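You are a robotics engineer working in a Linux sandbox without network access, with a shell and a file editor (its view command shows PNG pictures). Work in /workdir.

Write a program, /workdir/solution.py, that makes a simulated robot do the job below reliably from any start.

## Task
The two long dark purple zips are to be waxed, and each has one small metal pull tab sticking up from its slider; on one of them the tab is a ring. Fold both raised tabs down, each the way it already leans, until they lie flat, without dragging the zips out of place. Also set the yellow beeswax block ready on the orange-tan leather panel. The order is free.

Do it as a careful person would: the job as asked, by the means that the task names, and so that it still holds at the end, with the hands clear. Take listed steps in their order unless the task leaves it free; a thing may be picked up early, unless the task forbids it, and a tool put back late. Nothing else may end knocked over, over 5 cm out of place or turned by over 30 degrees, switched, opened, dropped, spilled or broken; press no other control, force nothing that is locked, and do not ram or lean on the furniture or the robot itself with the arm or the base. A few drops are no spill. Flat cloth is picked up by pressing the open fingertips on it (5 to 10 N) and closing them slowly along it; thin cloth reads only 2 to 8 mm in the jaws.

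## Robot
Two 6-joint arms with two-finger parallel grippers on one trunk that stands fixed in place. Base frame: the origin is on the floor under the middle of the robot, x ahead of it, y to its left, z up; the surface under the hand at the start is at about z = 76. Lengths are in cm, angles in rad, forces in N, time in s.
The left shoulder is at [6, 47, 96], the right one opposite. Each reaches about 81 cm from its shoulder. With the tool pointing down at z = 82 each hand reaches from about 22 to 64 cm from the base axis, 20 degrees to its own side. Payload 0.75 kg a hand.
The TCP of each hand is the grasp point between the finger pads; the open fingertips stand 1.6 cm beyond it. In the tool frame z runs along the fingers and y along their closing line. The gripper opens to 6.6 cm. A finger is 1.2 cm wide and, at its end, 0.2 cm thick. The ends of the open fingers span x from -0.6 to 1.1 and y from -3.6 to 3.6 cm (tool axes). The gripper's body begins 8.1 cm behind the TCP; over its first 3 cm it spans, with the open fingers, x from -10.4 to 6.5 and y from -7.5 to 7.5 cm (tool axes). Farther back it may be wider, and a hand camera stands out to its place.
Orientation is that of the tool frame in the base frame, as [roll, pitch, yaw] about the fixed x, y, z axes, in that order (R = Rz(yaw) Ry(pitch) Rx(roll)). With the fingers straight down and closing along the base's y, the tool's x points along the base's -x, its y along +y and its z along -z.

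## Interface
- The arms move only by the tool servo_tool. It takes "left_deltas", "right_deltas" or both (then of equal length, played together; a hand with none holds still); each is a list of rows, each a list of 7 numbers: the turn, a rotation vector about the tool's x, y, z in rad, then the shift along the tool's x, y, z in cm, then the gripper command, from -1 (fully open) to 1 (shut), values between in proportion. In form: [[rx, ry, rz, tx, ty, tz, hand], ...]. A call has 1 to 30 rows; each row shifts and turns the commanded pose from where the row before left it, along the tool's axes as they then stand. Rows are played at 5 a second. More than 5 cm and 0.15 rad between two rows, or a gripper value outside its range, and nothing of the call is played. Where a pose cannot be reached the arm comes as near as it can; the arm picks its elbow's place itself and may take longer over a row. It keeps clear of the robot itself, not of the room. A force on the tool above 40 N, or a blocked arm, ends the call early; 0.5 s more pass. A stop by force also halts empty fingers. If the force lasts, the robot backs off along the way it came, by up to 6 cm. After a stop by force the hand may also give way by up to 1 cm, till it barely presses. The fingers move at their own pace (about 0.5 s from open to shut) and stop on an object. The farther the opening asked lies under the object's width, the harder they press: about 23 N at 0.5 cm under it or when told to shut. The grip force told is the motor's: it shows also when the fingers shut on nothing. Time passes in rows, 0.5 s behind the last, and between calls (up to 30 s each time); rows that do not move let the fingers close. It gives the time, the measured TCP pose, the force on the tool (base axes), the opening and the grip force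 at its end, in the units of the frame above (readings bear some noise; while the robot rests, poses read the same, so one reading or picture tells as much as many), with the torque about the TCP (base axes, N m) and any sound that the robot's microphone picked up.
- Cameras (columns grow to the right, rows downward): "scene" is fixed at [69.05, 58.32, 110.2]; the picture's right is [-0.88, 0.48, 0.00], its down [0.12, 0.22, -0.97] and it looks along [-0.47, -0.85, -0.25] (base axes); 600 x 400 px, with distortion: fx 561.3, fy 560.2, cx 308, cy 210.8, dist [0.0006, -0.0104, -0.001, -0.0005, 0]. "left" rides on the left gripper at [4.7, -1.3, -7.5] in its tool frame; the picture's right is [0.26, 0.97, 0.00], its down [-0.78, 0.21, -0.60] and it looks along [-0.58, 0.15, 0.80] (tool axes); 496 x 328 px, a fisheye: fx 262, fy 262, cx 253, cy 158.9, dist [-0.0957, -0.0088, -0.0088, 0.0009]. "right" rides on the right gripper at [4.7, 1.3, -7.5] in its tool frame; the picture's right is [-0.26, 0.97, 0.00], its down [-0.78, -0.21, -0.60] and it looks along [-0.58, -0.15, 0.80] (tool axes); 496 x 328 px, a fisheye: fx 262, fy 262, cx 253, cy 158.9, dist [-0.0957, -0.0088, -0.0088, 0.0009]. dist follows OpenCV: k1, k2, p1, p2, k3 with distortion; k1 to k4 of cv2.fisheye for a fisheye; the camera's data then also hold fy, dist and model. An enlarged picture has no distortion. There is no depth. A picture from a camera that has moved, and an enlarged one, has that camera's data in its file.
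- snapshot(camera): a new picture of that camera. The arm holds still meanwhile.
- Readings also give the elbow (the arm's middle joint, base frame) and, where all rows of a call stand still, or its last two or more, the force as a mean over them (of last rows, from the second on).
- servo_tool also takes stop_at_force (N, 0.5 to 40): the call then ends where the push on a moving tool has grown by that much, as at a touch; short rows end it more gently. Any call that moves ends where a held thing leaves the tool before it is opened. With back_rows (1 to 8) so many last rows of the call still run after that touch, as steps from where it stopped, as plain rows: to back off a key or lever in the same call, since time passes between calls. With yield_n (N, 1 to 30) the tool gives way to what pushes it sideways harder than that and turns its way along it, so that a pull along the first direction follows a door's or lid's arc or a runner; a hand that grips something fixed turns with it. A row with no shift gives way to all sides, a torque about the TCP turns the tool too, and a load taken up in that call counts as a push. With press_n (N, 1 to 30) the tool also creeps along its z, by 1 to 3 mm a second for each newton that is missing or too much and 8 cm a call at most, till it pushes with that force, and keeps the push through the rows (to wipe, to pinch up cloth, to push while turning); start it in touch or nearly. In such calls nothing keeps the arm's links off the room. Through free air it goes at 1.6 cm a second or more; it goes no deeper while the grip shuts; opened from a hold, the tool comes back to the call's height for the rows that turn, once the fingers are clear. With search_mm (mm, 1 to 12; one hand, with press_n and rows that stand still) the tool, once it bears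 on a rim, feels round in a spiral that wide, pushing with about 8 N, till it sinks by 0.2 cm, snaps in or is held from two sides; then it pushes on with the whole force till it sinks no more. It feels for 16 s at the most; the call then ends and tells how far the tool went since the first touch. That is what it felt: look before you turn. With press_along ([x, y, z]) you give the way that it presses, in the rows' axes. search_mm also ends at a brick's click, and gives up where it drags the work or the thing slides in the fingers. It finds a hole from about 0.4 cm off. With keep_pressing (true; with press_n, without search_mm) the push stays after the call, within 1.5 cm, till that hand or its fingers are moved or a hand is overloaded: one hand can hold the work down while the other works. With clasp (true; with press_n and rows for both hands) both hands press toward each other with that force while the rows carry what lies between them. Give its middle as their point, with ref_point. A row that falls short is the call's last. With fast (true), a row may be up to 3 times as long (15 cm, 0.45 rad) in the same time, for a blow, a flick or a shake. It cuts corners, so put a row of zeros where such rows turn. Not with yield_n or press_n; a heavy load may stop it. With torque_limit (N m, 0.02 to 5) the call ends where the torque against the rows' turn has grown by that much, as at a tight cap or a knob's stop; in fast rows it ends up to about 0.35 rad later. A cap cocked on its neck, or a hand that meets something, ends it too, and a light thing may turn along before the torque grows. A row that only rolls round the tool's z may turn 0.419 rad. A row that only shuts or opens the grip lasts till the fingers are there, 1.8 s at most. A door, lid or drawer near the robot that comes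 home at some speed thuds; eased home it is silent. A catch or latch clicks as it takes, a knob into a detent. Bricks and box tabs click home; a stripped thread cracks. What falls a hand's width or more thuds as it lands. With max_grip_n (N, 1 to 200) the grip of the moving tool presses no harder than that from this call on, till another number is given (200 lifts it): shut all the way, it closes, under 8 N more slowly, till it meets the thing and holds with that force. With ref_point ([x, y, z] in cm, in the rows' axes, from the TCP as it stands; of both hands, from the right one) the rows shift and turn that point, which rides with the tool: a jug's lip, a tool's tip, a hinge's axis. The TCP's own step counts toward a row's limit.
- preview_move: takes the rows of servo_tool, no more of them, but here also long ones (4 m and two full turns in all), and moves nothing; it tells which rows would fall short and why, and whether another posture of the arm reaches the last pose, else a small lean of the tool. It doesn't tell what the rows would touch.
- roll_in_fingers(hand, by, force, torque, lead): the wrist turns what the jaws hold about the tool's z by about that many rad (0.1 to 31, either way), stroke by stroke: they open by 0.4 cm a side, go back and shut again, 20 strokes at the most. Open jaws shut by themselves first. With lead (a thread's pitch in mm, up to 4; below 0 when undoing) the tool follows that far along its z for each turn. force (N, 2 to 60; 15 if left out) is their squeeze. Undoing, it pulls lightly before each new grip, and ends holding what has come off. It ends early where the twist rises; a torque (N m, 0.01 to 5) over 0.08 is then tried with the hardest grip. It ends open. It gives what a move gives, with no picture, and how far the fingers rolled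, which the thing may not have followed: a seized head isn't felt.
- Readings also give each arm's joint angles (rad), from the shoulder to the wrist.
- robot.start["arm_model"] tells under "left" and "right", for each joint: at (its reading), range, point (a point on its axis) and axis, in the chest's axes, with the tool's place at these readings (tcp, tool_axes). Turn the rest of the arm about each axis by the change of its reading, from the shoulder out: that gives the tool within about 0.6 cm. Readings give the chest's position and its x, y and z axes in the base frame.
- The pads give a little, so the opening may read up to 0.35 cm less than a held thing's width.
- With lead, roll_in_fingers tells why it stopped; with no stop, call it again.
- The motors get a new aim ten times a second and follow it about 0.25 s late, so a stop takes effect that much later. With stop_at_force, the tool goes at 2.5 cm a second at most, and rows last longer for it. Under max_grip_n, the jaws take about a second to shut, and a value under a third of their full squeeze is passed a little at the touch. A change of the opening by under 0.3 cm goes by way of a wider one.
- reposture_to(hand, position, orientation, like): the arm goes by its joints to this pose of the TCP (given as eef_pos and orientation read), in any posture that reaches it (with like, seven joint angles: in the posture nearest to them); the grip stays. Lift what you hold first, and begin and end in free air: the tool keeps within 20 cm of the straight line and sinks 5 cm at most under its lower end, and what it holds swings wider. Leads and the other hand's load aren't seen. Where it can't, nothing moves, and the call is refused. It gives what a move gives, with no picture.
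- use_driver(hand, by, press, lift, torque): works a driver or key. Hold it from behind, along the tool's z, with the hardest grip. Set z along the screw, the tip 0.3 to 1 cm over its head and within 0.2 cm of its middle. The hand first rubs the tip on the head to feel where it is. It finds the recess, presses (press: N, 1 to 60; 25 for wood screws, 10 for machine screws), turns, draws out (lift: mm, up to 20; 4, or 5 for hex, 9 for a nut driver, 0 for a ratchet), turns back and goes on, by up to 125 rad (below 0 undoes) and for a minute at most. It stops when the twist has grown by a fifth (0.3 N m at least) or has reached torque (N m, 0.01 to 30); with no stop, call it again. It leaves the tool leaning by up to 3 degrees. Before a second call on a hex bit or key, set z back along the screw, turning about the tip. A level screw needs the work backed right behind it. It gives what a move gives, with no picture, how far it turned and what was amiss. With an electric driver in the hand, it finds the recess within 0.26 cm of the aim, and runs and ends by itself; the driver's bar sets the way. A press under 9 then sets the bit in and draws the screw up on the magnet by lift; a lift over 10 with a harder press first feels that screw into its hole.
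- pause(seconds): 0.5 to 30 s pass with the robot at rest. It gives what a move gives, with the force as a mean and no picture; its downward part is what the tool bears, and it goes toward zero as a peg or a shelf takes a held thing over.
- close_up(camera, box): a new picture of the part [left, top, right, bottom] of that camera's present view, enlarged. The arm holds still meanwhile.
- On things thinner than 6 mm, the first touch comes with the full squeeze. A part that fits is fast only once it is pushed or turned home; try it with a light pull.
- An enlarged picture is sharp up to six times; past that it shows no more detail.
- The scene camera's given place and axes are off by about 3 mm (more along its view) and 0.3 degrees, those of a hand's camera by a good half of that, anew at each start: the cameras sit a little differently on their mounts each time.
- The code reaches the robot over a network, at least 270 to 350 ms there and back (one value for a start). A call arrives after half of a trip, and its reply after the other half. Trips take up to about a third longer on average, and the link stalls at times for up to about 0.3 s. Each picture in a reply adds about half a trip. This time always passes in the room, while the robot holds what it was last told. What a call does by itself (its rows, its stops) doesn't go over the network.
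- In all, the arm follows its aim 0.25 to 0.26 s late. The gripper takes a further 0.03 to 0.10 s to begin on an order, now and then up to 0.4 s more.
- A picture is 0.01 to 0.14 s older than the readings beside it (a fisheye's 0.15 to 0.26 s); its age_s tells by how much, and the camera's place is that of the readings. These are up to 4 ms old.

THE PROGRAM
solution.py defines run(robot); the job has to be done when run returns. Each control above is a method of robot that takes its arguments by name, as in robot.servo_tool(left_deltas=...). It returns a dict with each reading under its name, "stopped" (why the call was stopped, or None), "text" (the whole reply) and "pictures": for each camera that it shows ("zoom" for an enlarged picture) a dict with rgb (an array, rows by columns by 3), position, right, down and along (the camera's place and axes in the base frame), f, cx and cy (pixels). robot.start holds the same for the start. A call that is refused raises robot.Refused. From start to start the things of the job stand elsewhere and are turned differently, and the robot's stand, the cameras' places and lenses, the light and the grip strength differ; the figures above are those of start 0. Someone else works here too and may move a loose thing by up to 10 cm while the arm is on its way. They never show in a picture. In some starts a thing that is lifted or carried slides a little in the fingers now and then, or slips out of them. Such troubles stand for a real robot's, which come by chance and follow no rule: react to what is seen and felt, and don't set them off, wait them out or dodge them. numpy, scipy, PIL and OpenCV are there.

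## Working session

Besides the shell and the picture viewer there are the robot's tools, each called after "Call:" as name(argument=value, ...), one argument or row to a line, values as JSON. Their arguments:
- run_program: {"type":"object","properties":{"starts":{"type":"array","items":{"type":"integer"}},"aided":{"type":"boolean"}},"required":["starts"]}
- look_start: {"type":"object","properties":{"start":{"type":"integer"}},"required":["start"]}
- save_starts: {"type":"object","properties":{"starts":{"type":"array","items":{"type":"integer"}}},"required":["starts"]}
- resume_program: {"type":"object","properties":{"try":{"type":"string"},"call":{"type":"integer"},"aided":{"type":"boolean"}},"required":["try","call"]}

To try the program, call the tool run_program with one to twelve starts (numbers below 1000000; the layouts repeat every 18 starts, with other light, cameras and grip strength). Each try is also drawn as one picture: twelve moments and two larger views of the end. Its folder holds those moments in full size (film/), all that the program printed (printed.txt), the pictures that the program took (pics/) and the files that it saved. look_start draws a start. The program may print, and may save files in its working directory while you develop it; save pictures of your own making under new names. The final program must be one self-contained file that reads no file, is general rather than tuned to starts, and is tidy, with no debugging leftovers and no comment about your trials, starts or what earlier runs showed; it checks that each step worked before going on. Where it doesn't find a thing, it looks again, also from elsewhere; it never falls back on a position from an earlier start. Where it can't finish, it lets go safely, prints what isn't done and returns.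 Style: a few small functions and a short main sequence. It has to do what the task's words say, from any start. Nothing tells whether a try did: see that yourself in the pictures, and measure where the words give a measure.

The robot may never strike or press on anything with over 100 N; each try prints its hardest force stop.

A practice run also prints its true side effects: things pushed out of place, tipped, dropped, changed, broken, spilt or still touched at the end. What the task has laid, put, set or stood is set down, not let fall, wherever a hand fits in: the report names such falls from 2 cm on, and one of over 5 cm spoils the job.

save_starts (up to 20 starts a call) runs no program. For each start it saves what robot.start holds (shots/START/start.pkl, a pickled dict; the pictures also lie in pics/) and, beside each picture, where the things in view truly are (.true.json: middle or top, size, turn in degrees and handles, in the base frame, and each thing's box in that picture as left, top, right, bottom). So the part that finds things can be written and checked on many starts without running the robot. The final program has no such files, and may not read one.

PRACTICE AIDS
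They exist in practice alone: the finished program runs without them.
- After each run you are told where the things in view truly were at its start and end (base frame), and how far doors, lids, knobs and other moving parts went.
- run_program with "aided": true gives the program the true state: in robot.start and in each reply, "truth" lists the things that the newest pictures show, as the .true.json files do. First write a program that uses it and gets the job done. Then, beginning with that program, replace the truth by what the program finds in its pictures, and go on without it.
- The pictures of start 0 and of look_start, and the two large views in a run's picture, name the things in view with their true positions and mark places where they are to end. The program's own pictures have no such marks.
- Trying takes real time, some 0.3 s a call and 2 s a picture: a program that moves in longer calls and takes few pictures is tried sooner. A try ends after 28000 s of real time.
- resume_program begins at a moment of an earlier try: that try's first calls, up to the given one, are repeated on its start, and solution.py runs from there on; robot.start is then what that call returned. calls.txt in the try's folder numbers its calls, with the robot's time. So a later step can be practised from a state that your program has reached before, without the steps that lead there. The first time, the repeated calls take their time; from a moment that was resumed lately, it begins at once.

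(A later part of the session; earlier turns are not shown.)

Call:
run_program(
  starts=[54,56,57,58,59,65,67,68,69,71],
  aided=true,
)

```text
start 54: the program ran to its end; ended at 288 s after 175 calls; force stops 0; side effects: none; picture: runs/013_start54/film.png
truly, at the start (base frame, cm): zip pull middle [36.9, -4.1, 77.2], turned to 60.0 degrees (shut 0.0, open 165.0); zip pull middle [32.0, 1.3, 77.3], turned to 60.0 degrees (shut 0.0, open 165.0); beeswax block middle [40.1, -23.9, 77.0], turned -55.0 degrees; stiff leather panel middle [54.8, -19.9, 76.1], turned -159.0 degrees; stiff leather panel middle [36.0, -31.5, 76.1], turned -94.0 degrees; felt dauber middle [44.0, -41.5, 78.7], turned -90.0 degrees; sewing needle middle [39.6, 18.9, 78.7], turned 56.0 degrees; zip pull middle [30.5, 8.3, 76.7], turned to -0.0 degrees (shut 0.0, open 165.0); sewing needle middle [38.9, 17.9, 77.9], turned 57.0 degrees; sewing needle middle [39.4, 18.4, 78.1], turned 56.0 degrees; zip tape middle [32.1, 8.3, 76.4], turned to 0.9 degrees (shut 0.0, open 100.0); zip slider middle [31.8, 8.2, 76.4], slid to 0.0 (shut 0.0, open 31.7); zip pull middle [31.2, 12.9, 76.5], turned to -0.0 degrees (shut 0.0, open 165.0); sewing needle middle [39.2, 19.8, 78.5], turned 57.0 degrees; printed needle cork middle [34.5, 18.9, 77.5], turned 64.0 degrees; zip slider middle [32.0, 12.8, 76.2], slid to 0.0 (shut 0.0, open 44.4)
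truly, at the end (base frame, cm): zip pull middle [37.4, -4.1, 76.5], turned to -0.0 degrees (shut 0.0, open 165.0); zip pull middle [31.5, 1.4, 76.5], turned to -0.0 degrees (shut 0.0, open 165.0); beeswax block middle [53.6, -20.2, 77.3], turned -67.0 degrees; stiff leather panel middle [54.8, -19.9, 76.1], turned -159.0 degrees; thread cone middle [35.3, 37.3, 80.8], turned 105.0 degrees; linen thread roll middle [35.4, 29.5, 77.9], turned -92.0 degrees; thread cone middle [43.0, 37.0, 80.8], turned -93.0 degrees; clear cone sleeve middle [43.0, 37.0, 80.1], turned -93.0 degrees; linen thread roll middle [35.3, 23.8, 77.7], turned -102.0 degrees; stiff leather panel middle [36.0, -31.5, 76.1], turned -94.0 degrees; thread spool middle [43.2, 29.7, 77.7], turned -96.0 degrees; thread end middle [33.5, 22.3, 76.0]; sewing needle middle [39.2, 19.8, 78.5], turned 57.0 degrees; printed needle cork middle [34.5, 18.9, 77.5], turned 64.0 degrees; plain needle cork middle [41.7, 25.0, 77.4], turned 52.0 degrees; sewing needle middle [39.6, 18.9, 78.7], turned 56.0 degrees
truly, parts that move: zip pull turns from 0 (shut) to 165 (open) degrees: 60 at the start, -0.1 to 60 on the way, -0.1 at the end; zip pull turns from 0 (shut) to 165 (open) degrees: 60 at the start, -0 to 60 on the way, -0 at the end; zip pull turns from 0 (shut) to 165 (open) degrees: -0 at the start, -0 to -0 on the way, -0 at the end; zip tape turns from 0 (shut) to 100 (open) degrees: 0.9 at the start, 0.9 to 0.9 on the way, 0.9 at the end; zip slider slides from 0 (shut) to 317 (open) mm: 0 at the start, 0 to 0 on the way, 0 at the end; zip pull turns from 0 (shut) to 165 (open) degrees: -0 at the start, -0 to -0 on the way, -0 at the end; zip slider slides from 0 (shut) to 444 (open) mm: 0 at the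 start, 0 to 0 on the way, 0 at the end; zip tape turns from 0 (shut) to 100 (open) degrees: 0.9 at the start, 0.8 to 0.9 on the way, 0.8 at the end
find_zips  (33.34,-0.62,-5)
raised_tabs  [(36.17,-3.78,-5) (32.22,1.60,175)]
raised_tabs  []
Done: folding the two tabs flat.
locate ora (54.00,-19.60,111)
locate bee (39.00,-23.80,123)
locate bee (40.01,-24.89,126)
locate ora (54.06,-21.01,114)
locate ora None
locate bee (53.52,-21.16,114)
locate ora (54.67,-21.25,111)
Done: setting the beeswax on the panel.

start 56: the program ran to its end; ended at 317 s after 192 calls; force stops 0; side effects: none; picture: runs/013_start56/film.png
truly, at the start (base frame, cm): zip pull middle [58.5, 6.4, 77.2], turned to 60.0 degrees (shut 0.0, open 165.0); zip pull middle [58.9, 13.7, 77.3], turned to 60.0 degrees (shut 0.0, open 165.0); beeswax block middle [43.4, 0.6, 77.0], turned 106.0 degrees; stiff leather panel middle [54.4, -8.4, 76.1], turned -60.0 degrees; stiff leather panel middle [38.5, -12.4, 76.1], turned -139.0 degrees; felt dauber middle [37.1, -25.1, 78.7], turned -135.0 degrees; stiff leather panel middle [49.9, -23.7, 76.1], turned -130.0 degrees; nail brush middle [46.3, -34.3, 77.7], turned -45.0 degrees; zip tape middle [61.9, 2.6, 76.1], turned to 0.0 degrees (shut 0.0, open 100.0); zip tape middle [57.8, 7.0, 76.2], turned to 0.0 degrees (shut 0.0, open 100.0); zip slider middle [58.1, 6.9, 76.2], slid to 0.0 (shut 0.0, open 31.2); empty bobbin middle [60.1, -31.8, 76.6], turned -55.0 degrees; zip tape middle [65.6, -2.1, 76.2], turned to -0.0 degrees (shut 0.0, open 100.0); empty bobbin middle [63.6, -28.3, 76.6], turned -95.0 degrees; empty bobbin middle [67.2, -24.7, 76.6], turned -135.0 degrees; two-way coil zip middle [69.1, -6.9, 76.4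], turned -135.0 degrees
truly, at the end (base frame, cm): zip pull middle [58.9, 6.0, 76.5], turned to -0.0 degrees (shut 0.0, open 165.0); zip pull middle [58.6, 14.1, 76.5], turned to -0.0 degrees (shut 0.0, open 165.0); beeswax block middle [54.4, -9.6, 77.3], turned 31.0 degrees; stiff leather panel middle [54.4, -8.4, 76.1], turned -60.0 degrees; felt dauber middle [37.1, -25.1, 78.7], turned -135.0 degrees; nail brush middle [46.3, -34.3, 77.7], turned -45.0 degrees; stiff leather panel middle [49.9, -23.7, 76.1], turned -130.0 degrees; stiff leather panel middle [38.5, -12.4, 76.1], turned -139.0 degrees; empty bobbin middle [60.1, -31.8, 76.6], turned -55.0 degrees; zip pull middle [58.8, 16.6, 76.5], turned to -0.0 degrees (shut 0.0, open 165.0)
truly, parts that move: zip pull turns from 0 (shut) to 165 (open) degrees: 60 at the start, -0.1 to 60 on the way, -0.1 at the end; zip pull turns from 0 (shut) to 165 (open) degrees: 60 at the start, -0 to 60 on the way, -0 at the end; zip tape turns from 0 (shut) to 100 (open) degrees: 0 at the start, 0 to 0.2 on the way, 0 at the end; zip tape turns from 0 (shut) to 100 (open) degrees: 0 at the start, -0.3 to 0 on the way, 0 at the end; zip slider slides from 0 (shut) to 312 (open) mm: 0 at the start, 0 to 0.9 on the way, 0.9 at the end; zip tape turns from 0 (shut) to 100 (open) degrees: -0 at the start, -0 to -0 on the way, -0 at the end; zip pull turns from 0 (shut) to 165 (open) degrees: -0 at the start, -0 to -0 on the way, -0 at the end; zip tape turns from 0 (shut) to 100 (open) degrees: 0 at the start, 0 to 0 on the way, 0 at the end
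find_zips  (59.45,9.67,-55)
raised_tabs  [(59.12,13.60,125) (58.14,7.09,-55)]
raised_tabs  []
Done: folding the two tabs flat.
locate ora (54.20,-9.60,30)
locate bee None
locate bee (42.00,0.40,108)
locate bee (43.63,0.79,105)
locate ora None
locate ora None
locate bee (54.51,-9.29,30)
locate ora (54.14,-8.38,30)
Done: setting the beeswax on the panel.

start 57: the program ran to its end; ended at 367 s after 237 calls; force stops 0; side effects: panel tan was pushed out of place; picture: runs/013_start57/film.png
truly, at the start (base frame, cm): zip pull middle [36.9, -4.1, 77.2], turned to 60.0 degrees (shut 0.0, open 165.0); zip pull middle [32.0, 1.3, 77.3], turned to 60.0 degrees (shut 0.0, open 165.0); beeswax block middle [31.2, -20.6, 77.0], turned 125.0 degrees; stiff leather panel middle [45.4, -21.6, 76.1], turned 77.0 degrees; felt dauber middle [44.0, -41.5, 78.7], turned -90.0 degrees; zip pull middle [30.5, 8.3, 76.7], turned to -0.0 degrees (shut 0.0, open 165.0); zip tape middle [32.1, 8.3, 76.4], turned to 0.9 degrees (shut 0.0, open 100.0); zip slider middle [31.8, 8.2, 76.4], slid to 0.0 (shut 0.0, open 31.7); zip tape middle [38.0, 7.6, 76.2], turned to -0.4 degrees (shut 0.0, open 100.0); zip tape middle [34.4, 4.8, 76.3], turned to 0.4 degrees (shut 0.0, open 100.0); sewing needle middle [39.6, 18.9, 78.7], turned 56.0 degrees; zip slider middle [35.9, 4.7, 76.2], slid to 0.0 (shut 0.0, open 38.2); zip tape middle [33.1, 12.7, 76.1], turned to 0.3 degrees (shut 0.0, open 100.0); zip tape middle [39.2, 10.5, 76.1], turned to -0.0 degrees (shut 0.0, open 100.0); zip tape middle [38.8, 12.5, 76.1], turned to -0.4 degrees (shut 0.0, open 100.0); zip tape middle [33.3, 3.1, 76.1], turned to -0.0 degrees (shut 0.0, open 100.0)
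truly, at the end (base frame, cm): zip pull middle [37.4, -4.0, 76.5], turned to -0.0 degrees (shut 0.0, open 165.0); zip pull middle [31.5, 1.4, 76.5], turned to -0.0 degrees (shut 0.0, open 165.0); beeswax block middle [53.3, -23.7, 77.3], turned -6.0 degrees; stiff leather panel middle [53.8, -23.7, 76.1], turned 83.0 degrees; thread cone middle [35.3, 37.3, 80.8], turned 105.0 degrees; linen thread roll middle [35.4, 29.6, 77.9], turned -92.0 degrees; thread cone middle [43.0, 37.0, 80.8], turned -93.0 degrees; clear cone sleeve middle [43.0, 37.0, 80.1], turned -93.0 degrees; linen thread roll middle [35.3, 23.8, 77.7], turned -102.0 degrees; stiff leather panel middle [36.0, -31.5, 76.1], turned -94.0 degrees; thread end middle [33.5, 22.3, 76.0]; thread spool middle [43.2, 29.7, 77.7], turned -96.0 degrees; printed needle cork middle [34.5, 18.9, 77.5], turned 64.0 degrees; sewing needle middle [39.2, 19.8, 78.5], turned 57.0 degrees; plain needle cork middle [41.7, 25.0, 77.4], turned 52.0 degrees; sewing needle middle [39.6, 18.9, 78.7], turned 56.0 degrees
truly, parts that move: zip pull turns from 0 (shut) to 165 (open) degrees: 60 at the start, -0 to 60 on the way, -0 at the end; zip pull turns from 0 (shut) to 165 (open) degrees: 60 at the start, -0 to 60 on the way, -0 at the end; zip pull turns from 0 (shut) to 165 (open) degrees: -0 at the start, -0 to -0 on the way, -0 at the end; zip tape turns from 0 (shut) to 100 (open) degrees: 0.9 at the start, 0.8 to 0.9 on the way, 0.8 at the end; zip slider slides from 0 (shut) to 317 (open) mm: 0 at the start, 0 to 0 on the way, 0 at the end; zip tape turns from 0 (shut) to 100 (open) degrees: -0.4 at the start, -0.4 to -0.3 on the way, -0.3 at the end; zip tape turns from 0 (shut) to 100 (open) degrees: 0.4 at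 the start, 0.3 to 0.6 on the way, 0.3 at the end; zip slider slides from 0 (shut) to 382 (open) mm: 0 at the start, 0 to 0 on the way, 0 at the end
find_zips  (34.32,-0.29,-6)
raised_tabs  [(36.02,-4.26,-6) (32.07,1.01,174)]
raised_tabs  []
Done: folding the two tabs flat.
locate ora (45.60,-21.80,168)
locate bee (31.20,-21.00,129)
locate bee (31.28,-21.47,126)
locate ora (45.29,-22.35,168)
locate ora (53.60,-23.80,174)
locate bee (46.38,-22.27,168)
locate ora (53.72,-24.17,174)
locate ora None
locate bee (53.57,-24.01,174)
locate ora (53.72,-24.17,174)
Done: setting the beeswax on the panel.

start 58: the program ran to its end; ended at 314 s after 184 calls; force stops 0; side effects: none; picture: runs/013_start58/film.png
truly, at the start (base frame, cm): zip pull middle [58.5, 6.4, 77.2], turned to 60.0 degrees (shut 0.0, open 165.0); zip pull middle [58.9, 13.7, 77.3], turned to 60.0 degrees (shut 0.0, open 165.0); beeswax block middle [43.8, -1.9, 77.0], turned -99.0 degrees; stiff leather panel middle [59.5, -13.2, 76.1], turned -166.0 degrees; stiff leather panel middle [38.5, -12.4, 76.1], turned -139.0 degrees; felt dauber middle [37.1, -25.1, 78.7], turned -135.0 degrees; stiff leather panel middle [49.9, -23.7, 76.1], turned -130.0 degrees; nail brush middle [46.3, -34.3, 77.7], turned -45.0 degrees; zip pull middle [58.8, 16.6, 76.5], turned to -0.0 degrees (shut 0.0, open 165.0); zip tape middle [58.4, 10.9, 76.4], turned to 0.0 degrees (shut 0.0, open 100.0); zip slider middle [59.4, 13.2, 76.2], slid to -0.0 (shut 0.0, open 36.4); zip tape middle [57.8, 7.0, 76.2], turned to 0.0 degrees (shut 0.0, open 100.0); zip slider middle [58.1, 6.9, 76.2], slid to 0.0 (shut 0.0, open 31.2); zip tape middle [60.5, 12.4, 76.3], turned to -0.0 degrees (shut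 0.0, open 100.0); zip tape middle [61.1, 14.0, 76.1], turned to -0.0 degrees (shut 0.0, open 100.0); zip pull middle [62.8, 19.7, 76.7], turned to -0.0 degrees (shut 0.0, open 165.0)
truly, at the end (base frame, cm): zip pull middle [58.9, 6.0, 76.5], turned to -0.0 degrees (shut 0.0, open 165.0); zip pull middle [56.6, 16.2, 76.5], turned to -0.0 degrees (shut 0.0, open 165.0); beeswax block middle [59.6, -13.6, 77.3], turned -106.0 degrees; stiff leather panel middle [59.5, -13.2, 76.1], turned -166.0 degrees; felt dauber middle [37.1, -25.1, 78.7], turned -135.0 degrees; nail brush middle [46.3, -34.3, 77.7], turned -45.0 degrees; stiff leather panel middle [49.9, -23.7, 76.1], turned -130.0 degrees; stiff leather panel middle [38.5, -12.4, 76.1], turned -139.0 degrees; empty bobbin middle [60.1, -31.8, 76.6], turned -55.0 degrees; zip slider middle [57.3, 15.3, 76.2], slid to 0.0 (shut 0.0, open 36.4); zip tape middle [56.0, 13.0, 76.3], turned to -0.4 degrees (shut 0.0, open 100.0); empty bobbin middle [63.6, -28.3, 76.6], turned -95.0 degrees; zip pull middle [58.8, 16.6, 76.5], turned to -0.0 degrees (shut 0.0, open 165.0)
truly, parts that move: zip pull turns from 0 (shut) to 165 (open) degrees: 60 at the start, 1 to 60 on the way, 1 at the end; zip pull turns from 0 (shut) to 165 (open) degrees: 60 at the start, -0 to 60 on the way, -0 at the end; zip pull turns from 0 (shut) to 165 (open) degrees: -0 at the start, -0 to -0 on the way, -0 at the end; zip tape turns from 0 (shut) to 100 (open) degrees: 0 at the start, 0 to 0.1 on the way, 0.1 at the end; zip slider slides from 0 (shut) to 364 (open) mm: -0 at the start, -0 to -0 on the way, 0 at the end; zip tape turns from 0 (shut) to 100 (open) degrees: 0 at the start, -0.3 to 0 on the way, 0 at the end; zip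 slider slides from 0 (shut) to 312 (open) mm: 0 at the start, 0 to 1.2 on the way, 1.2 at the end; zip tape turns from 0 (shut) to 100 (open) degrees: -0 at the start, -0 to 0.1 on the way, 0.1 at the end
find_zips  (57.51,10.24,-47)
raised_tabs  [(59.24,13.07,133) (58.21,6.44,-47)]
raised_tabs  []
Done: folding the two tabs flat.
locate ora (58.20,-13.20,105)
locate bee (41.60,-1.40,81)
locate bee (44.32,-1.48,81)
locate bee (44.24,-1.32,81)
locate ora (60.16,-13.02,105)
locate ora None
locate bee (60.86,-11.77,75)
locate ora (60.46,-11.92,105)
Done: setting the beeswax on the panel.

start 59: the program ran to its end; ended at 302 s after 184 calls; force stops 0; side effects: none; picture: runs/013_start59/film.png
truly, at the start (base frame, cm): zip pull middle [36.9, -4.1, 77.2], turned to 60.0 degrees (shut 0.0, open 165.0); zip pull middle [32.0, 1.3, 77.3], turned to 60.0 degrees (shut 0.0, open 165.0); beeswax block middle [36.7, -17.4, 77.0], turned -36.0 degrees; stiff leather panel middle [52.8, -16.6, 76.1], turned 152.0 degrees; sewing needle middle [39.6, 18.9, 78.7], turned 56.0 degrees; zip pull middle [31.2, 12.9, 76.5], turned to -0.0 degrees (shut 0.0, open 165.0); sewing needle middle [38.9, 17.9, 77.9], turned 57.0 degrees; printed needle cork middle [34.5, 18.9, 77.5], turned 64.0 degrees; sewing needle middle [39.4, 18.4, 78.1], turned 56.0 degrees; zip pull middle [30.5, 8.3, 76.7], turned to -0.0 degrees (shut 0.0, open 165.0); sewing needle middle [39.2, 19.8, 78.5], turned 57.0 degrees; zip slider middle [32.0, 12.8, 76.2], slid to 0.0 (shut 0.0, open 44.4); zip tape middle [32.1, 8.3, 76.4], turned to 0.9 degrees (shut 0.0, open 100.0); zip tape middle [33.1, 12.7, 76.1], turned to 0.3 degrees (shut 0.0, open 100.0); zip slider middle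 [31.8, 8.2, 76.4], slid to 0.0 (shut 0.0, open 31.7); zip pull middle [30.5, 16.0, 76.5], turned to -0.0 degrees (shut 0.0, open 165.0)
truly, at the end (base frame, cm): zip pull middle [37.5, -4.0, 76.5], turned to -0.0 degrees (shut 0.0, open 165.0); zip pull middle [31.5, 1.4, 76.5], turned to -0.0 degrees (shut 0.0, open 165.0); beeswax block middle [52.5, -17.2, 77.3], turned 63.0 degrees; stiff leather panel middle [52.8, -16.6, 76.1], turned 152.0 degrees; thread cone middle [35.3, 37.3, 80.8], turned 105.0 degrees; linen thread roll middle [35.4, 29.5, 77.9], turned -92.0 degrees; thread cone middle [43.0, 37.0, 80.8], turned -93.0 degrees; clear cone sleeve middle [43.0, 37.0, 80.1], turned -93.0 degrees; linen thread roll middle [35.3, 23.8, 77.7], turned -102.0 degrees; stiff leather panel middle [36.0, -31.5, 76.1], turned -94.0 degrees; thread spool middle [43.2, 29.7, 77.7], turned -96.0 degrees; thread end middle [33.5, 22.3, 76.0]; thread end middle [41.4, 25.7, 77.1]; sewing needle middle [39.2, 19.8, 78.5], turned 57.0 degrees; printed needle cork middle [34.5, 18.9, 77.5], turned 64.0 degrees; plain needle cork middle [41.7, 25.0, 77.4], turned 52.0 degrees
truly, parts that move: zip pull turns from 0 (shut) to 165 (open) degrees: 60 at the start, 16 to 60 on the way, 16 at the end; zip pull turns from 0 (shut) to 165 (open) degrees: 60 at the start, -0 to 60 on the way, -0 at the end; zip pull turns from 0 (shut) to 165 (open) degrees: -0 at the start, -0 to -0 on the way, -0 at the end; zip pull turns from 0 (shut) to 165 (open) degrees: -0 at the start, -0 to -0 on the way, -0 at the end; zip slider slides from 0 (shut) to 444 (open) mm: 0 at the start, 0 to 0 on the way, 0 at the end; zip tape turns from 0 (shut) to 100 (open) degrees: 0.9 at the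 start, 0.8 to 0.9 on the way, 0.8 at the end; zip tape turns from 0 (shut) to 100 (open) degrees: 0.3 at the start, 0.3 to 0.3 on the way, 0.3 at the end; zip slider slides from 0 (shut) to 317 (open) mm: 0 at the start, 0 to 0 on the way, 0 at the end
find_zips  (34.39,-1.85,-2)
raised_tabs  [(36.50,-3.54,-2) (32.58,1.91,178)]
raised_tabs  []
Done: folding the two tabs flat.
locate ora (52.60,-17.00,63)
locate bee (36.20,-18.00,141)
locate bee (36.67,-16.91,144)
locate ora None
locate ora None
locate bee (52.83,-16.92,63)
locate ora (53.03,-16.63,63)
Done: setting the beeswax on the panel.

start 65: the program ran to its end; ended at 302 s after 178 calls; force stops 0; side effects: none; picture: runs/013_start65/film.png
truly, at the start (base frame, cm): zip pull middle [41.9, -4.1, 77.2], turned to 60.0 degrees (shut 0.0, open 165.0); zip pull middle [37.0, 1.3, 77.3], turned to 60.0 degrees (shut 0.0, open 165.0); beeswax block middle [43.3, -19.0, 77.0], turned 16.0 degrees; stiff leather panel middle [54.7, -21.0, 76.1], turned 110.0 degrees; zip pull middle [36.2, 12.9, 76.5], turned to -0.0 degrees (shut 0.0, open 165.0); zip pull middle [35.5, 8.3, 76.7], turned to -0.0 degrees (shut 0.0, open 165.0); zip pull middle [35.5, 16.0, 76.5], turned to -0.0 degrees (shut 0.0, open 165.0); zip slider middle [37.0, 12.8, 76.2], slid to 0.0 (shut 0.0, open 44.4); zip slider middle [36.8, 8.2, 76.4], slid to 0.0 (shut 0.0, open 31.7); zip tape middle [37.1, 8.3, 76.4], turned to 0.9 degrees (shut 0.0, open 100.0); printed needle cork middle [39.5, 18.9, 77.5], turned 64.0 degrees; zip tape middle [35.9, 16.1, 76.2], turned to 0.0 degrees (shut 0.0, open 100.0); zip tape middle [38.1, 12.7, 76.1], turned to 0.3 degrees (shut 0.0, open 100.0); zip slider middle [36.7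, 16.0, 76.2], slid to 0.0 (shut 0.0, open 27.0); sewing needle middle [44.6, 18.9, 78.7], turned 56.0 degrees; sewing needle middle [43.9, 17.9, 77.9], turned 57.0 degrees
truly, at the end (base frame, cm): zip pull middle [42.5, -4.1, 76.5], turned to -0.0 degrees (shut 0.0, open 165.0); zip pull middle [36.5, 1.5, 76.5], turned to -0.0 degrees (shut 0.0, open 165.0); beeswax block middle [60.6, -15.5, 77.3], turned 21.0 degrees; stiff leather panel middle [60.3, -14.9, 76.1], turned 111.0 degrees; thread cone middle [40.3, 37.3, 80.8], turned 105.0 degrees; linen thread roll middle [40.4, 29.5, 77.9], turned -92.0 degrees; stiff leather panel middle [41.0, -31.5, 76.1], turned -94.0 degrees; thread cone middle [48.0, 37.0, 80.8], turned -93.0 degrees; linen thread roll middle [40.3, 23.8, 77.7], turned -102.0 degrees; clear cone sleeve middle [48.0, 37.0, 80.1], turned -93.0 degrees; thread end middle [38.5, 22.3, 76.0]; printed needle cork middle [39.5, 18.9, 77.5], turned 64.0 degrees; felt dauber middle [49.0, -41.5, 78.7], turned -90.0 degrees; sewing needle middle [44.2, 19.8, 78.5], turned 57.0 degrees; thread spool middle [48.2, 29.7, 77.7], turned -96.0 degrees; plain needle cork middle [46.7, 25.0, 77.4], turned 52.0 degrees
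truly, parts that move: zip pull turns from 0 (shut) to 165 (open) degrees: 60 at the start, -0.1 to 60 on the way, -0.1 at the end; zip pull turns from 0 (shut) to 165 (open) degrees: 60 at the start, 11.6 to 60 on the way, 11.6 at the end; zip pull turns from 0 (shut) to 165 (open) degrees: -0 at the start, -0 to -0 on the way, -0 at the end; zip pull turns from 0 (shut) to 165 (open) degrees: -0 at the start, -0 to -0 on the way, -0 at the end; zip pull turns from 0 (shut) to 165 (open) degrees: -0 at the start, -0 to -0 on the way, -0 at the end; zip slider slides from 0 (shut) to 444 (open) mm: 0 at the start, 0 to 0 on the way, 0 at the end; zip slider slides from 0 (shut) to 317 (open) mm: 0 at the start, 0 to 0 on the way, 0 at the end; zip tape turns from 0 (shut) to 100 (open) degrees: 0.9 at the start, 0.8 to 0.9 on the way, 0.8 at the end
find_zips  (38.80,-1.73,-4)
raised_tabs  [(41.17,-4.72,-4) (37.15,0.77,176)]
raised_tabs  []
Done: folding the two tabs flat.
locate ora (59.80,-15.40,21)
locate bee (42.20,-19.80,15)
locate bee (43.29,-19.80,15)
locate ora (60.29,-16.13,21)
locate ora None
locate bee (60.68,-15.90,21)
locate ora (60.11,-15.34,21)
Done: setting the beeswax on the panel.

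start 67: the program ran to its end; ended at 285 s after 179 calls; force stops 0; side effects: none; picture: runs/013_start67/film.png
truly, at the start (base frame, cm): zip pull middle [36.9, -9.1, 77.2], turned to 60.0 degrees (shut 0.0, open 165.0); zip pull middle [32.0, -3.7, 77.3], turned to 60.0 degrees (shut 0.0, open 165.0); beeswax block middle [31.6, -20.4, 77.0], turned -164.0 degrees; stiff leather panel middle [46.8, -20.4, 76.1], turned -124.0 degrees; felt dauber middle [44.0, -46.5, 78.7], turned -90.0 degrees; stiff leather panel middle [36.0, -36.5, 76.1], turned -94.0 degrees; stiff leather panel middle [52.0, -36.5, 76.1], turned -85.0 degrees; zip pull middle [35.0, -0.2, 76.5], turned to -0.0 degrees (shut 0.0, open 165.0); zip tape middle [38.0, 2.6, 76.2], turned to -0.4 degrees (shut 0.0, open 100.0); zip pull middle [30.5, 3.3, 76.7], turned to -0.0 degrees (shut 0.0, open 165.0); zip tape middle [32.1, 3.3, 76.4], turned to 0.9 degrees (shut 0.0, open 100.0); zip slider middle [31.8, 3.2, 76.4], slid to 0.0 (shut 0.0, open 31.7); zip tape middle [34.4, -0.2, 76.3], turned to 0.4 degrees (shut 0.0, open 100.0); zip slider middle [35.9, -0.3, 76.2], slid to 0.0 (shut 0.0, open 38.2); zip tape middle [39.2, 5.5, 76.1], turned to -0.0 degrees (shut 0.0, open 100.0); zip pull middle [31.2, 7.9, 76.5], turned to -0.0 degrees (shut 0.0, open 165.0)
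truly, at the end (base frame, cm): zip pull middle [37.5, -9.1, 76.5], turned to -0.0 degrees (shut 0.0, open 165.0); zip pull middle [31.5, -3.6, 76.5], turned to -0.0 degrees (shut 0.0, open 165.0); beeswax block middle [46.7, -20.2, 77.3], turned 147.0 degrees; stiff leather panel middle [46.8, -20.4, 76.1], turned -124.0 degrees; thread cone middle [35.3, 32.3, 80.8], turned 105.0 degrees; thread cone middle [43.0, 32.0, 80.8], turned -93.0 degrees; clear cone sleeve middle [43.0, 32.0, 80.1], turned -93.0 degrees; stiff leather panel middle [36.0, -36.5, 76.1], turned -94.0 degrees; linen thread roll middle [35.4, 24.6, 77.9], turned -92.0 degrees; linen thread roll middle [35.3, 18.8, 77.7], turned -102.0 degrees; thread spool middle [43.2, 24.7, 77.7], turned -96.0 degrees; felt dauber middle [44.0, -46.5, 78.7], turned -90.0 degrees; thread cone middle [50.6, 32.2, 80.8], turned -90.0 degrees; thread end middle [33.5, 17.3, 76.0]; plain needle cork middle [41.7, 20.0, 77.4], turned 52.0 degrees; clear cone sleeve middle [50.6, 32.2, 80.1], turned -90.0 degrees
truly, parts that move: zip pull turns from 0 (shut) to 165 (open) degrees: 60 at the start, -0.1 to 60 on the way, -0.1 at the end; zip pull turns from 0 (shut) to 165 (open) degrees: 60 at the start, -0 to 60 on the way, -0 at the end; zip pull turns from 0 (shut) to 165 (open) degrees: -0 at the start, -0 to -0 on the way, -0 at the end; zip tape turns from 0 (shut) to 100 (open) degrees: -0.4 at the start, -0.4 to -0.3 on the way, -0.3 at the end; zip pull turns from 0 (shut) to 165 (open) degrees: -0 at the start, -0 to -0 on the way, -0 at the end; zip tape turns from 0 (shut) to 100 (open) degrees: 0.9 at the start, 0.8 to 0.9 on the way, 0.8 at the end; zip slider slides from 0 (shut) to 317 (open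) mm: 0 at the start, 0 to 0 on the way, 0 at the end; zip tape turns from 0 (shut) to 100 (open) degrees: 0.4 at the start, 0.4 to 0.6 on the way, 0.4 at the end
find_zips  (33.77,-4.74,-5)
raised_tabs  [(36.44,-9.10,-5) (32.44,-3.71,175)]
raised_tabs  []
Done: folding the two tabs flat.
locate ora (46.60,-19.80,147)
locate bee (31.00,-19.60,18)
locate bee (31.62,-20.53,15)
locate ora (46.54,-20.59,147)
locate ora None
locate bee (46.54,-20.75,147)
locate ora (46.42,-20.90,147)
Done: setting the beeswax on the panel.

start 68: the program ran to its end; ended at 296 s after 178 calls; force stops 0; side effects: none; picture: runs/013_start68/film.png
truly, at the start (base frame, cm): zip pull middle [58.5, 6.4, 77.2], turned to 60.0 degrees (shut 0.0, open 165.0); zip pull middle [58.9, 13.7, 77.3], turned to 60.0 degrees (shut 0.0, open 165.0); beeswax block middle [48.5, -11.5, 77.0], turned -36.0 degrees; stiff leather panel middle [61.3, -15.8, 76.1], turned -129.0 degrees; felt dauber middle [37.1, -25.1, 78.7], turned -135.0 degrees; stiff leather panel middle [38.5, -12.4, 76.1], turned -139.0 degrees; stiff leather panel middle [49.9, -23.7, 76.1], turned -130.0 degrees; nail brush middle [46.3, -34.3, 77.7], turned -45.0 degrees; zip pull middle [58.8, 16.6, 76.5], turned to -0.0 degrees (shut 0.0, open 165.0); zip tape middle [58.4, 10.9, 76.4], turned to 0.0 degrees (shut 0.0, open 100.0); zip slider middle [59.4, 13.2, 76.2], slid to -0.0 (shut 0.0, open 36.4); zip tape middle [57.8, 7.0, 76.2], turned to 0.0 degrees (shut 0.0, open 100.0); zip slider middle [58.1, 6.9, 76.2], slid to 0.0 (shut 0.0, open 31.2); zip tape middle [60.5, 12.4, 76.3], turned to -0.0 degrees (shut 0.0, open 100.0); empty bobbin middle [60.1, -31.8, 76.6], turned -55.0 degrees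; zip tape middle [61.1, 14.0, 76.1], turned to -0.0 degrees (shut 0.0, open 100.0)
truly, at the end (base frame, cm): zip pull middle [59.0, 6.0, 76.5], turned to -0.0 degrees (shut 0.0, open 165.0); zip pull middle [58.6, 14.1, 76.5], turned to -0.0 degrees (shut 0.0, open 165.0); beeswax block middle [60.9, -15.7, 77.3], turned -9.0 degrees; stiff leather panel middle [61.3, -15.8, 76.1], turned -129.0 degrees; felt dauber middle [37.1, -25.1, 78.7], turned -135.0 degrees; nail brush middle [46.3, -34.3, 77.7], turned -45.0 degrees; stiff leather panel middle [38.5, -12.4, 76.1], turned -139.0 degrees; stiff leather panel middle [49.9, -23.7, 76.1], turned -130.0 degrees; empty bobbin middle [60.1, -31.8, 76.6], turned -55.0 degrees; zip pull middle [58.8, 16.6, 76.5], turned to -0.0 degrees (shut 0.0, open 165.0)
truly, parts that move: zip pull turns from 0 (shut) to 165 (open) degrees: 60 at the start, -0.1 to 60 on the way, -0.1 at the end; zip pull turns from 0 (shut) to 165 (open) degrees: 60 at the start, -0.1 to 60 on the way, -0 at the end; zip pull turns from 0 (shut) to 165 (open) degrees: -0 at the start, -0 to -0 on the way, -0 at the end; zip tape turns from 0 (shut) to 100 (open) degrees: 0 at the start, 0 to 0.1 on the way, 0.1 at the end; zip slider slides from 0 (shut) to 364 (open) mm: -0 at the start, -0 to -0 on the way, 0 at the end; zip tape turns from 0 (shut) to 100 (open) degrees: 0 at the start, -0.5 to 0 on the way, 0 at the end; zip slider slides from 0 (shut) to 312 (open) mm: 0 at the start, 0 to 1.4 on the way, 1.4 at the end; zip tape turns from 0 (shut) to 100 (open) degrees: -0 at the start, -0 to 0.2 on the way, 0.2 at the end
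find_zips  (58.69,9.35,-47)
raised_tabs  [(59.35,13.32,133) (58.30,6.56,-47)]
raised_tabs  []
Done: folding the two tabs flat.
locate ora (61.40,-16.00,141)
locate bee (48.20,-11.40,144)
locate bee (48.59,-11.71,144)
locate ora (60.85,-15.88,141)
locate ora None
locate bee (60.93,-15.88,171)
locate ora (61.03,-15.88,141)
Done: setting the beeswax on the panel.

start 69: the program ran to its end; ended at 285 s after 184 calls; force stops 0; side effects: none; picture: runs/013_start69/film.png
truly, at the start (base frame, cm): zip pull middle [36.9, -4.1, 77.2], turned to 60.0 degrees (shut 0.0, open 165.0); zip pull middle [32.0, 1.3, 77.3], turned to 60.0 degrees (shut 0.0, open 165.0); beeswax block middle [41.4, -14.9, 77.0], turned -132.0 degrees; stiff leather panel middle [53.4, -17.3, 76.1], turned 113.0 degrees; stiff leather panel middle [36.0, -31.5, 76.1], turned -94.0 degrees; zip pull middle [30.5, 8.3, 76.7], turned to -0.0 degrees (shut 0.0, open 165.0); zip pull middle [29.8, 3.3, 76.5], turned to -0.0 degrees (shut 0.0, open 165.0); zip slider middle [31.8, 8.2, 76.4], slid to 0.0 (shut 0.0, open 31.7); zip tape middle [32.1, 8.3, 76.4], turned to 0.9 degrees (shut 0.0, open 100.0); zip pull middle [35.0, 4.8, 76.5], turned to -0.0 degrees (shut 0.0, open 165.0); zip tape middle [34.4, 4.8, 76.3], turned to 0.4 degrees (shut 0.0, open 100.0); zip pull middle [31.2, 12.9, 76.5], turned to -0.0 degrees (shut 0.0, open 165.0); zip tape middle [33.3, 3.1, 76.1], turned to -0.0 degrees (shut 0.0, open 100.0); zip slider middle [32.6, 1.3, 76.2], slid to -0.0 (shut 0.0, open 36.4); zip tape middle [34.0, 1.5, 76.3], turned to -0.0 degrees (shut 0.0, open 100.0); zip slider middle [35.9, 4.7, 76.2], slid to 0.0 (shut 0.0, open 38.2)
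truly, at the end (base frame, cm): zip pull middle [37.5, -4.0, 76.5], turned to -0.0 degrees (shut 0.0, open 165.0); zip pull middle [31.5, 1.4, 76.5], turned to -0.0 degrees (shut 0.0, open 165.0); beeswax block middle [53.9, -16.3, 77.3], turned -155.0 degrees; stiff leather panel middle [53.4, -17.3, 76.1], turned 113.0 degrees; thread cone middle [35.3, 37.3, 80.8], turned 105.0 degrees; linen thread roll middle [35.4, 29.5, 77.9], turned -92.0 degrees; thread cone middle [43.0, 37.0, 80.8], turned -93.0 degrees; linen thread roll middle [35.3, 23.8, 77.7], turned -102.0 degrees; stiff leather panel middle [36.0, -31.5, 76.1], turned -94.0 degrees; thread end middle [33.5, 22.3, 76.0]; thread spool middle [43.2, 29.7, 77.7], turned -96.0 degrees; printed needle cork middle [34.5, 18.9, 77.5], turned 64.0 degrees; sewing needle middle [39.2, 19.8, 78.5], turned 57.0 degrees; thread end middle [41.4, 25.7, 77.1]; plain needle cork middle [41.7, 25.0, 77.4], turned 52.0 degrees; felt dauber middle [44.0, -41.5, 78.7], turned -90.0 degrees
truly, parts that move: zip pull turns from 0 (shut) to 165 (open) degrees: 60 at the start, 10.5 to 60 on the way, 10.5 at the end; zip pull turns from 0 (shut) to 165 (open) degrees: 60 at the start, -0 to 60 on the way, -0 at the end; zip pull turns from 0 (shut) to 165 (open) degrees: -0 at the start, -0 to -0 on the way, -0 at the end; zip pull turns from 0 (shut) to 165 (open) degrees: -0 at the start, -0 to -0 on the way, -0 at the end; zip slider slides from 0 (shut) to 317 (open) mm: 0 at the start, 0 to 0 on the way, 0 at the end; zip tape turns from 0 (shut) to 100 (open) degrees: 0.9 at the start, 0.8 to 0.9 on the way, 0.8 at the end; zip pull turns from 0 (shut) to 165 (open) degrees: -0 at the start, -0 to -0 on the way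, -0 at the end; zip tape turns from 0 (shut) to 100 (open) degrees: 0.4 at the start, 0.3 to 0.4 on the way, 0.3 at the end
find_zips  (35.40,-1.34,-3)
raised_tabs  [(36.60,-4.44,-3) (32.58,0.91,177)]
raised_tabs  []
Done: folding the two tabs flat.
locate ora (53.60,-16.80,24)
locate bee (32.00,-14.20,48)
locate bee (32.08,-15.13,48)
locate ora None
locate ora None
locate bee (53.91,-16.80,27)
locate ora (53.11,-17.96,24)
Done: setting the beeswax on the panel.

start 71: the program ran to its end; ended at 340 s after 215 calls; force stops 0; side effects: none; picture: runs/013_start71/film.png
truly, at the start (base frame, cm): zip pull middle [41.9, -4.1, 77.2], turned to 60.0 degrees (shut 0.0, open 165.0); zip pull middle [37.0, 1.3, 77.3], turned to 60.0 degrees (shut 0.0, open 165.0); beeswax block middle [35.4, -14.2, 77.0], turned 28.0 degrees; stiff leather panel middle [50.2, -15.4, 76.1], turned -65.0 degrees; felt dauber middle [49.0, -41.5, 78.7], turned -90.0 degrees; stiff leather panel middle [41.0, -31.5, 76.1], turned -94.0 degrees; stiff leather panel middle [57.0, -31.5, 76.1], turned -85.0 degrees; nail brush middle [62.0, -41.5, 77.7], turned 0.0 degrees; zip pull middle [35.5, 8.3, 76.7], turned to -0.0 degrees (shut 0.0, open 165.0); zip pull middle [35.5, 16.0, 76.5], turned to -0.0 degrees (shut 0.0, open 165.0); zip tape middle [37.1, 8.3, 76.4], turned to 0.9 degrees (shut 0.0, open 100.0); printed needle cork middle [39.5, 18.9, 77.5], turned 64.0 degrees; zip tape middle [38.1, 12.7, 76.1], turned to 0.3 degrees (shut 0.0, open 100.0); zip tape middle [35.9, 16.1, 76.2], turned to 0.0 degrees (shut 0.0, open 100.0); zip pull middle [34.8, 3.3, 76.5], turned to -0.0 degrees (shut 0.0, open 165.0); zip pull middle [40.0, 4.8, 76.5],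 turned to -0.0 degrees (shut 0.0, open 165.0)
truly, at the end (base frame, cm): zip pull middle [42.5, -4.0, 76.5], turned to -0.0 degrees (shut 0.0, open 165.0); zip pull middle [36.5, 1.4, 76.5], turned to -0.0 degrees (shut 0.0, open 165.0); beeswax block middle [54.9, -20.4, 77.3], turned 28.0 degrees; stiff leather panel middle [55.2, -20.4, 76.1], turned -64.0 degrees; thread cone middle [40.3, 37.3, 80.8], turned 105.0 degrees; linen thread roll middle [40.4, 29.5, 77.9], turned -92.0 degrees; stiff leather panel middle [41.0, -31.5, 76.1], turned -94.0 degrees; thread cone middle [48.0, 37.0, 80.8], turned -93.0 degrees; linen thread roll middle [40.3, 23.8, 77.7], turned -102.0 degrees; clear cone sleeve middle [48.0, 37.0, 80.1], turned -93.0 degrees; thread end middle [38.5, 22.3, 76.0]; printed needle cork middle [39.5, 18.9, 77.5], turned 64.0 degrees; thread spool middle [48.2, 29.7, 77.7], turned -96.0 degrees; sewing needle middle [44.2, 19.8, 78.5], turned 57.0 degrees; plain needle cork middle [46.7, 25.0, 77.4], turned 52.0 degrees; thread end middle [41.7, 20.9, 76.0]
truly, parts that move: zip pull turns from 0 (shut) to 165 (open) degrees: 60 at the start, 6.1 to 60 on the way, 6.1 at the end; zip pull turns from 0 (shut) to 165 (open) degrees: 60 at the start, -0 to 60 on the way, -0 at the end; zip pull turns from 0 (shut) to 165 (open) degrees: -0 at the start, -0 to -0 on the way, -0 at the end; zip pull turns from 0 (shut) to 165 (open) degrees: -0 at the start, -0 to -0 on the way, -0 at the end; zip tape turns from 0 (shut) to 100 (open) degrees: 0.9 at the start, 0.8 to 0.9 on the way, 0.8 at the end; zip tape turns from 0 (shut) to 100 (open) degrees: 0.3 at the start, 0.3 to 0.3 on the way, 0.3 at the end; zip tape turns from 0 (shut)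 to 100 (open) degrees: 0 at the start, 0 to 0 on the way, 0 at the end; zip pull turns from 0 (shut) to 165 (open) degrees: -0 at the start, -0 to -0 on the way, -0 at the end
find_zips  (40.37,-0.35,-6)
raised_tabs  [(41.54,-4.00,-6) (37.66,1.32,174)]
raised_tabs  []
Done: folding the two tabs flat.
locate ora (56.00,-20.20,27)
locate bee (35.80,-14.40,24)
locate bee (35.57,-14.09,27)
locate ora (55.21,-20.14,27)
Looking again: the right arm was stopped: stopped in row 1 (right hand): the held thing left the tool; the commanded pose is now the measured one.
locate ora (56.00,-20.20,27)
locate bee (41.80,-15.60,24)
locate bee (41.41,-15.60,24)
locate ora (54.90,-20.20,27)
locate ora None
locate bee (54.59,-20.36,30)
locate ora (54.66,-20.44,27)
Done: setting the beeswax on the panel.
```

```bash
cd /workdir; awk '/>> fold/,/<< fold/' runs/013_start58/trace.txt | head -62 | cut -c1-175 | sed 's/(.zip p., -0.0, \[58.8, 16.6, 76.5\])//' ; grep -A9 "<< align" runs/013_start58/trace.txt | head -20
```

```text
>> fold
78 l [61.38 10.6  92.35] [ 0.21 -0.05 -0.35] [-21.3, 14.5, -2.4] 0.0  
80 l [61.75 10.2  84.18] [-0.15  0.34 -0.92] [3.2, -2.3, 5.2] 0.0  
>> glide
81 l [61.76 10.3  83.65] [-0.2   0.41 -0.89] [3.6, -3.4, 4.6] 0.0  
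82 l [61.54 10.57 82.89] [-0.16  0.39 -0.53] [6.9, -3.8, 4.1] 0.0  
83 l [61.14 11.01 81.78] [-0.02  0.25  0.23] [9.5, -7.1, 2.2] 0.0  
84 l [60.65 11.38 80.72] [0.14 0.24 1.  ] [13.9, -10.0, -1.2] 0.0  
85 l [60.19 11.95 79.65] [0.28 0.14 1.82] [19.2, -13.3, -5.4] 0.0  
86 l [59.85 12.43 79.3 ] [0.29 0.09 1.95] [20.1, -13.7, -6.4] 0.0  [('zip p', 60.0, [59.2, 13.4, 76.5])]
87 l [59.55 12.71 78.9 ] [0.32 0.09 2.01] [20.4, -13.6, -6.5] 0.0  [('zip p', 60.0, [59.2, 13.4, 76.5])]
88 l [59.35 12.81 78.76] [0.38 0.16 1.93] [19.9, -12.9, -6.4] 0.0  [('zip p', 60.0, [59.2, 13.4, 76.5])]
90 l [59.33 12.98 78.57] [0.35 0.15 1.87] [19.3, -13.3, -6.0] 0.0  [('zip p', 60.0, [59.2, 13.4, 76.5])]
90 l [59.2  13.16 78.2 ] [0.37 0.09 1.98] [18.9, -13.0, -6.5] 0.0  [('zip p', 60.0, [59.2, 13.4, 76.5])]
92 l [59.1  13.19 78.06] [0.34 0.17 1.88] [18.9, -13.3, -5.1] 0.0  [('zip p', 58.2, [59.2, 13.4, 76.5])]
93 l [59.08 13.33 77.9 ] [0.25 0.16 1.8 ] [17.8, -12.2, -6.1] 0.0  [('zip p', 52.1, [59.2, 13.4, 76.5])]
94 l [58.9  13.46 77.59] [0.28 0.14 1.86] [16.9, -12.5, -5.6] 0.0  [('zip p', 39.5, [59.2, 13.4, 76.5])]
95 l [58.66 13.62 77.28] [0.39 0.11 1.93] [18.1, -12.8, -6.5] 0.0  [('zip p', 24.5, [59.2, 13.4, 76.5]), ('zip p', -0.0, [59.7, 15.7, 76.5])]
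96 l [58.55 13.68 77.04] [0.42 0.17 1.91] [18.4, -12.1, -8.1] 0.0  [('zip p', 15.4, [59.2, 13.4, 76.5]), ('zip p', -0.0, [59.7, 15.7, 76.5])]
97 l [58.47 13.91 76.86] [0.43 0.11 1.84] [18.8, -11.8, -7.7] 0.0  [('zip p', 7.7, [59.2, 13.4, 76.5]), ('zip p', -0.0, [59.7, 15.7, 76.5])]
98 l [58.45 13.93 76.81] [0.41 0.12 1.71] [17.3, -11.8, -7.0] 0.0  [('zip p', 6.9, [59.2, 13.4, 76.5]), ('zip p', -0.0, [59.7, 15.7, 76.5])]
<< glide None
>> press
99 l [58.41 13.92 76.77] [0.22 0.28 0.75] [8.8, -6.5, -2.3] 0.0  [('zip p', 5.7, [59.2, 13.4, 76.5]), ('zip p', -0.0, [59.7, 15.7, 76.5])]
100 l [58.42 13.95 76.77] [-0.04  0.41 -0.25] [-2.5, 1.5, 3.3] 0.0  [('zip p', 5.7, [59.2, 13.4, 76.5]), ('zip p', -0.0, [59.7, 15.7, 76.5])]
101 l [58.38 13.99 76.55] [-0.2   0.5  -0.78] [-2.3, 1.5, 6.2] 0.0  [('zip p', -0.0, [59.2, 13.4, 76.5]), ('zip p', -0.0, [59.7, 15.7, 76.5])]
102 l [58.27 14.13 76.31] [-0.18  0.42 -0.85] [-15.4, 10.3, 6.8] 0.0  [('zip p', -0.1, [59.0, 13.6, 77.1]), ('zip p', -0.0, [59.7, 15.7, 76.5])]
103 l [58.22 14.17 76.11] [-0.22  0.44 -0.95] [-11.1, 5.9, 7.8] 0.0  [('zip p', -0.0, [58.8, 13.8, 77.3]), ('zip p', -0.0, [59.7, 15.7, 76.5])]
104 l [58.28 14.15 76.11] [-0.36  0.51 -1.25] [-10.5, 6.2, 9.4] 0.0  [('zip p', -0.0, [58.8, 13.8, 77.3]), ('zip p', -0.0, [59.7, 15.7, 76.5])]
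105 l [58.28 14.15 76.11] [-0.44  0.56 -1.55] [-6.8, 4.8, 11.5] 0.0  [('zip p', -0.0, [58.8, 13.8, 77.3]), ('zip p', -0.0, [59.7, 15.7, 76.5])]
<< press None
107 l [58.95 13.86 78.75] [ 0.4  -0.11  1.93] [14.5, -9.9, -6.4] 0.0  
108 l [59.05 13.9  88.67] [ 0.3  -0.15  2.24] [-0.4, -1.1, -8.1] 0.0  
114 l [ 28.5   33.55 101.99] [-0.5   0.28  0.4 ] [9.7, -7.7, 2.1] 6.58  
<< fold None
>> fold
119 l [55.66  8.81 92.23] [ 0.22  0.15 -0.23] [-16.4, 12.5, -2.1] 0.0  
121 l [56.    8.77 83.95] [-0.12  0.17 -0.69] [1.6, -2.8, 4.5] 0.0  
>> glide
122 l [56.    8.77 83.37] [-0.14  0.21 -0.75] [3.0, -2.6, 5.5] 0.0  
123 l [55.94  8.84 82.5 ] [ 0.02  0.06 -0.4 ] [-9.4, 6.8, 3.0] 0.0  
124 l [56.27  8.57 82.13] [ 0.03 -0.   -0.31] [-15.9, 12.0, 2.5] 0.0  
125 l [56.63  8.36 81.8 ] [-0.08 -0.1  -0.31] [-15.7, 13.1, 2.4] 0.0  
126 l [56.85  8.09 81.47] [-0.16 -0.13 -0.37] [-15.7, 13.9, 2.0] 0.0  
127 l [56.98  7.73 81.03] [-0.18 -0.02 -0.36] [-16.4, 13.9, 4.3] 0.0  
128 l [57.01  7.64 80.56] [-0.04 -0.1  -0.33] [-15.1, 13.0, 4.8] 0.0  
129 l [57.38  7.36 80.17] [-0.14 -0.05 -0.3 ] [-16.3, 12.8, 3.3] 0.0  
130 l [57.53  7.2  79.71] [-0.11 -0.1  -0.26] [-16.5, 13.5, 2.7] 0.0  [('zip p', 59.1, [58.2, 6.7, 76.5])]
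131 l [57.77  6.94 79.4 ] [-0.15 -0.08 -0.34] [-17.2, 13.2, 3.3] 0.0  [('zip p', 59.1, [58.2, 6.7, 76.5])]
132 l [57.95  6.74 78.9 ] [-0.16 -0.07 -0.28] [-17.2, 14.6, 3.0] 0.0  [('zip p', 59.1, [58.2, 6.7, 76.5])]
133 l [58.04  6.52 78.62] [-0.14  0.01 -0.24] [-17.7, 15.4, 3.4] 0.0  [('zip p', 59.1, [58.2, 6.7, 76.5])]
134 l [58.22  6.39 78.43] [-0.17  0.06 -0.3 ] [-17.8, 14.1, 3.2] 0.0  [('zip p', 59.1, [58.2, 6.7, 76.5])]
135 l [58.28  6.33 78.14] [-0.13  0.04 -0.29] [-17.8, 13.8, 4.0] 0.0  [('zip p', 59.1, [58.2, 6.7, 76.5])]
136 l [58.44  6.2  77.84] [-0.16  0.05 -0.23] [-17.8, 15.8, 4.1] 0.0  [('zip p', 59.1, [58.2, 6.7, 76.5])]
138 l [58.6   6.06 77.64] [-0.19  0.05 -0.27] [-17.7, 14.9, 3.4] 0.0  [('zip p', 59.1, [58.2, 6.7, 76.5])]
139 l [58.73  5.97 77.39] [-0.24  0.03 -0.28] [-18.0, 15.6, 4.4] 0.0  [('zip p', 59.1, [58.2, 6.7, 76.5])]
140 l [58.81  5.8  77.06] [-0.24  0.05 -0.21] [-19.1, 15.7, 4.4] 0.0  [('zip p', 50.8, [58.2, 6.7, 76.5])]
141 l [58.94  5.69 76.83] [-0.24  0.03 -0.22] [-18.8, 15.4, 4.2] 0.0  [('zip p', 27.2, [58.2, 6.7, 76.5])]
142 l [59.04  5.58 76.67] [-0.26  0.03 -0.23] [-19.6, 15.0, 3.7] 0.0  [('zip p', 1.0, [58.2, 6.7, 76.5])]
<< glide None
>> press
143 l [59.12  5.5  76.61] [-0.52  0.25 -0.94] [-18.1, 15.5, 6.9] 0.0  [('zip p', -0.0, [58.3, 6.7, 76.5])]
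<< align [[-0.04 -0.03  0.02 -0.28  0.3  -0.12]
 [-0.04 -0.04  0.01 -0.19  0.3  -0.06]
 [-0.03 -0.04  0.02 -0.26  0.43 -0.08]
 [-0.04 -0.03  0.01 -0.33  0.51 -0.09]
 [-0.09  0.01  0.07  0.18 -0.15  0.35]
 [-0.08  0.    0.07  0.26 -0.4   0.19]
 [-0.07 -0.    0.07  0.3  -0.53 -0.02]
 [-0.08  0.02  0.07  0.32 -0.46  0.28]]
>> raised_tabs
<< raised_tabs [(59.24,13.07,133) (58.21,6.44,-47)]
--
<< align [[-0.05 -0.03  0.02 -0.24  0.34 -0.1 ]
 [-0.05 -0.04  0.01 -0.13  0.28  0.01]
 [-0.04 -0.03  0.02 -0.24  0.46 -0.05]
 [-0.05 -0.03  0.01 -0.2   0.48 -0.06]
 [-0.1  -0.    0.07  0.13 -0.17  0.36]
 [-0.09 -0.    0.07  0.21 -0.41  0.14]
 [-0.08 -0.01  0.07  0.24 -0.56 -0.09]
 [-0.09  0.01  0.06  0.24 -0.43  0.29]]
>> raised_tabs
```

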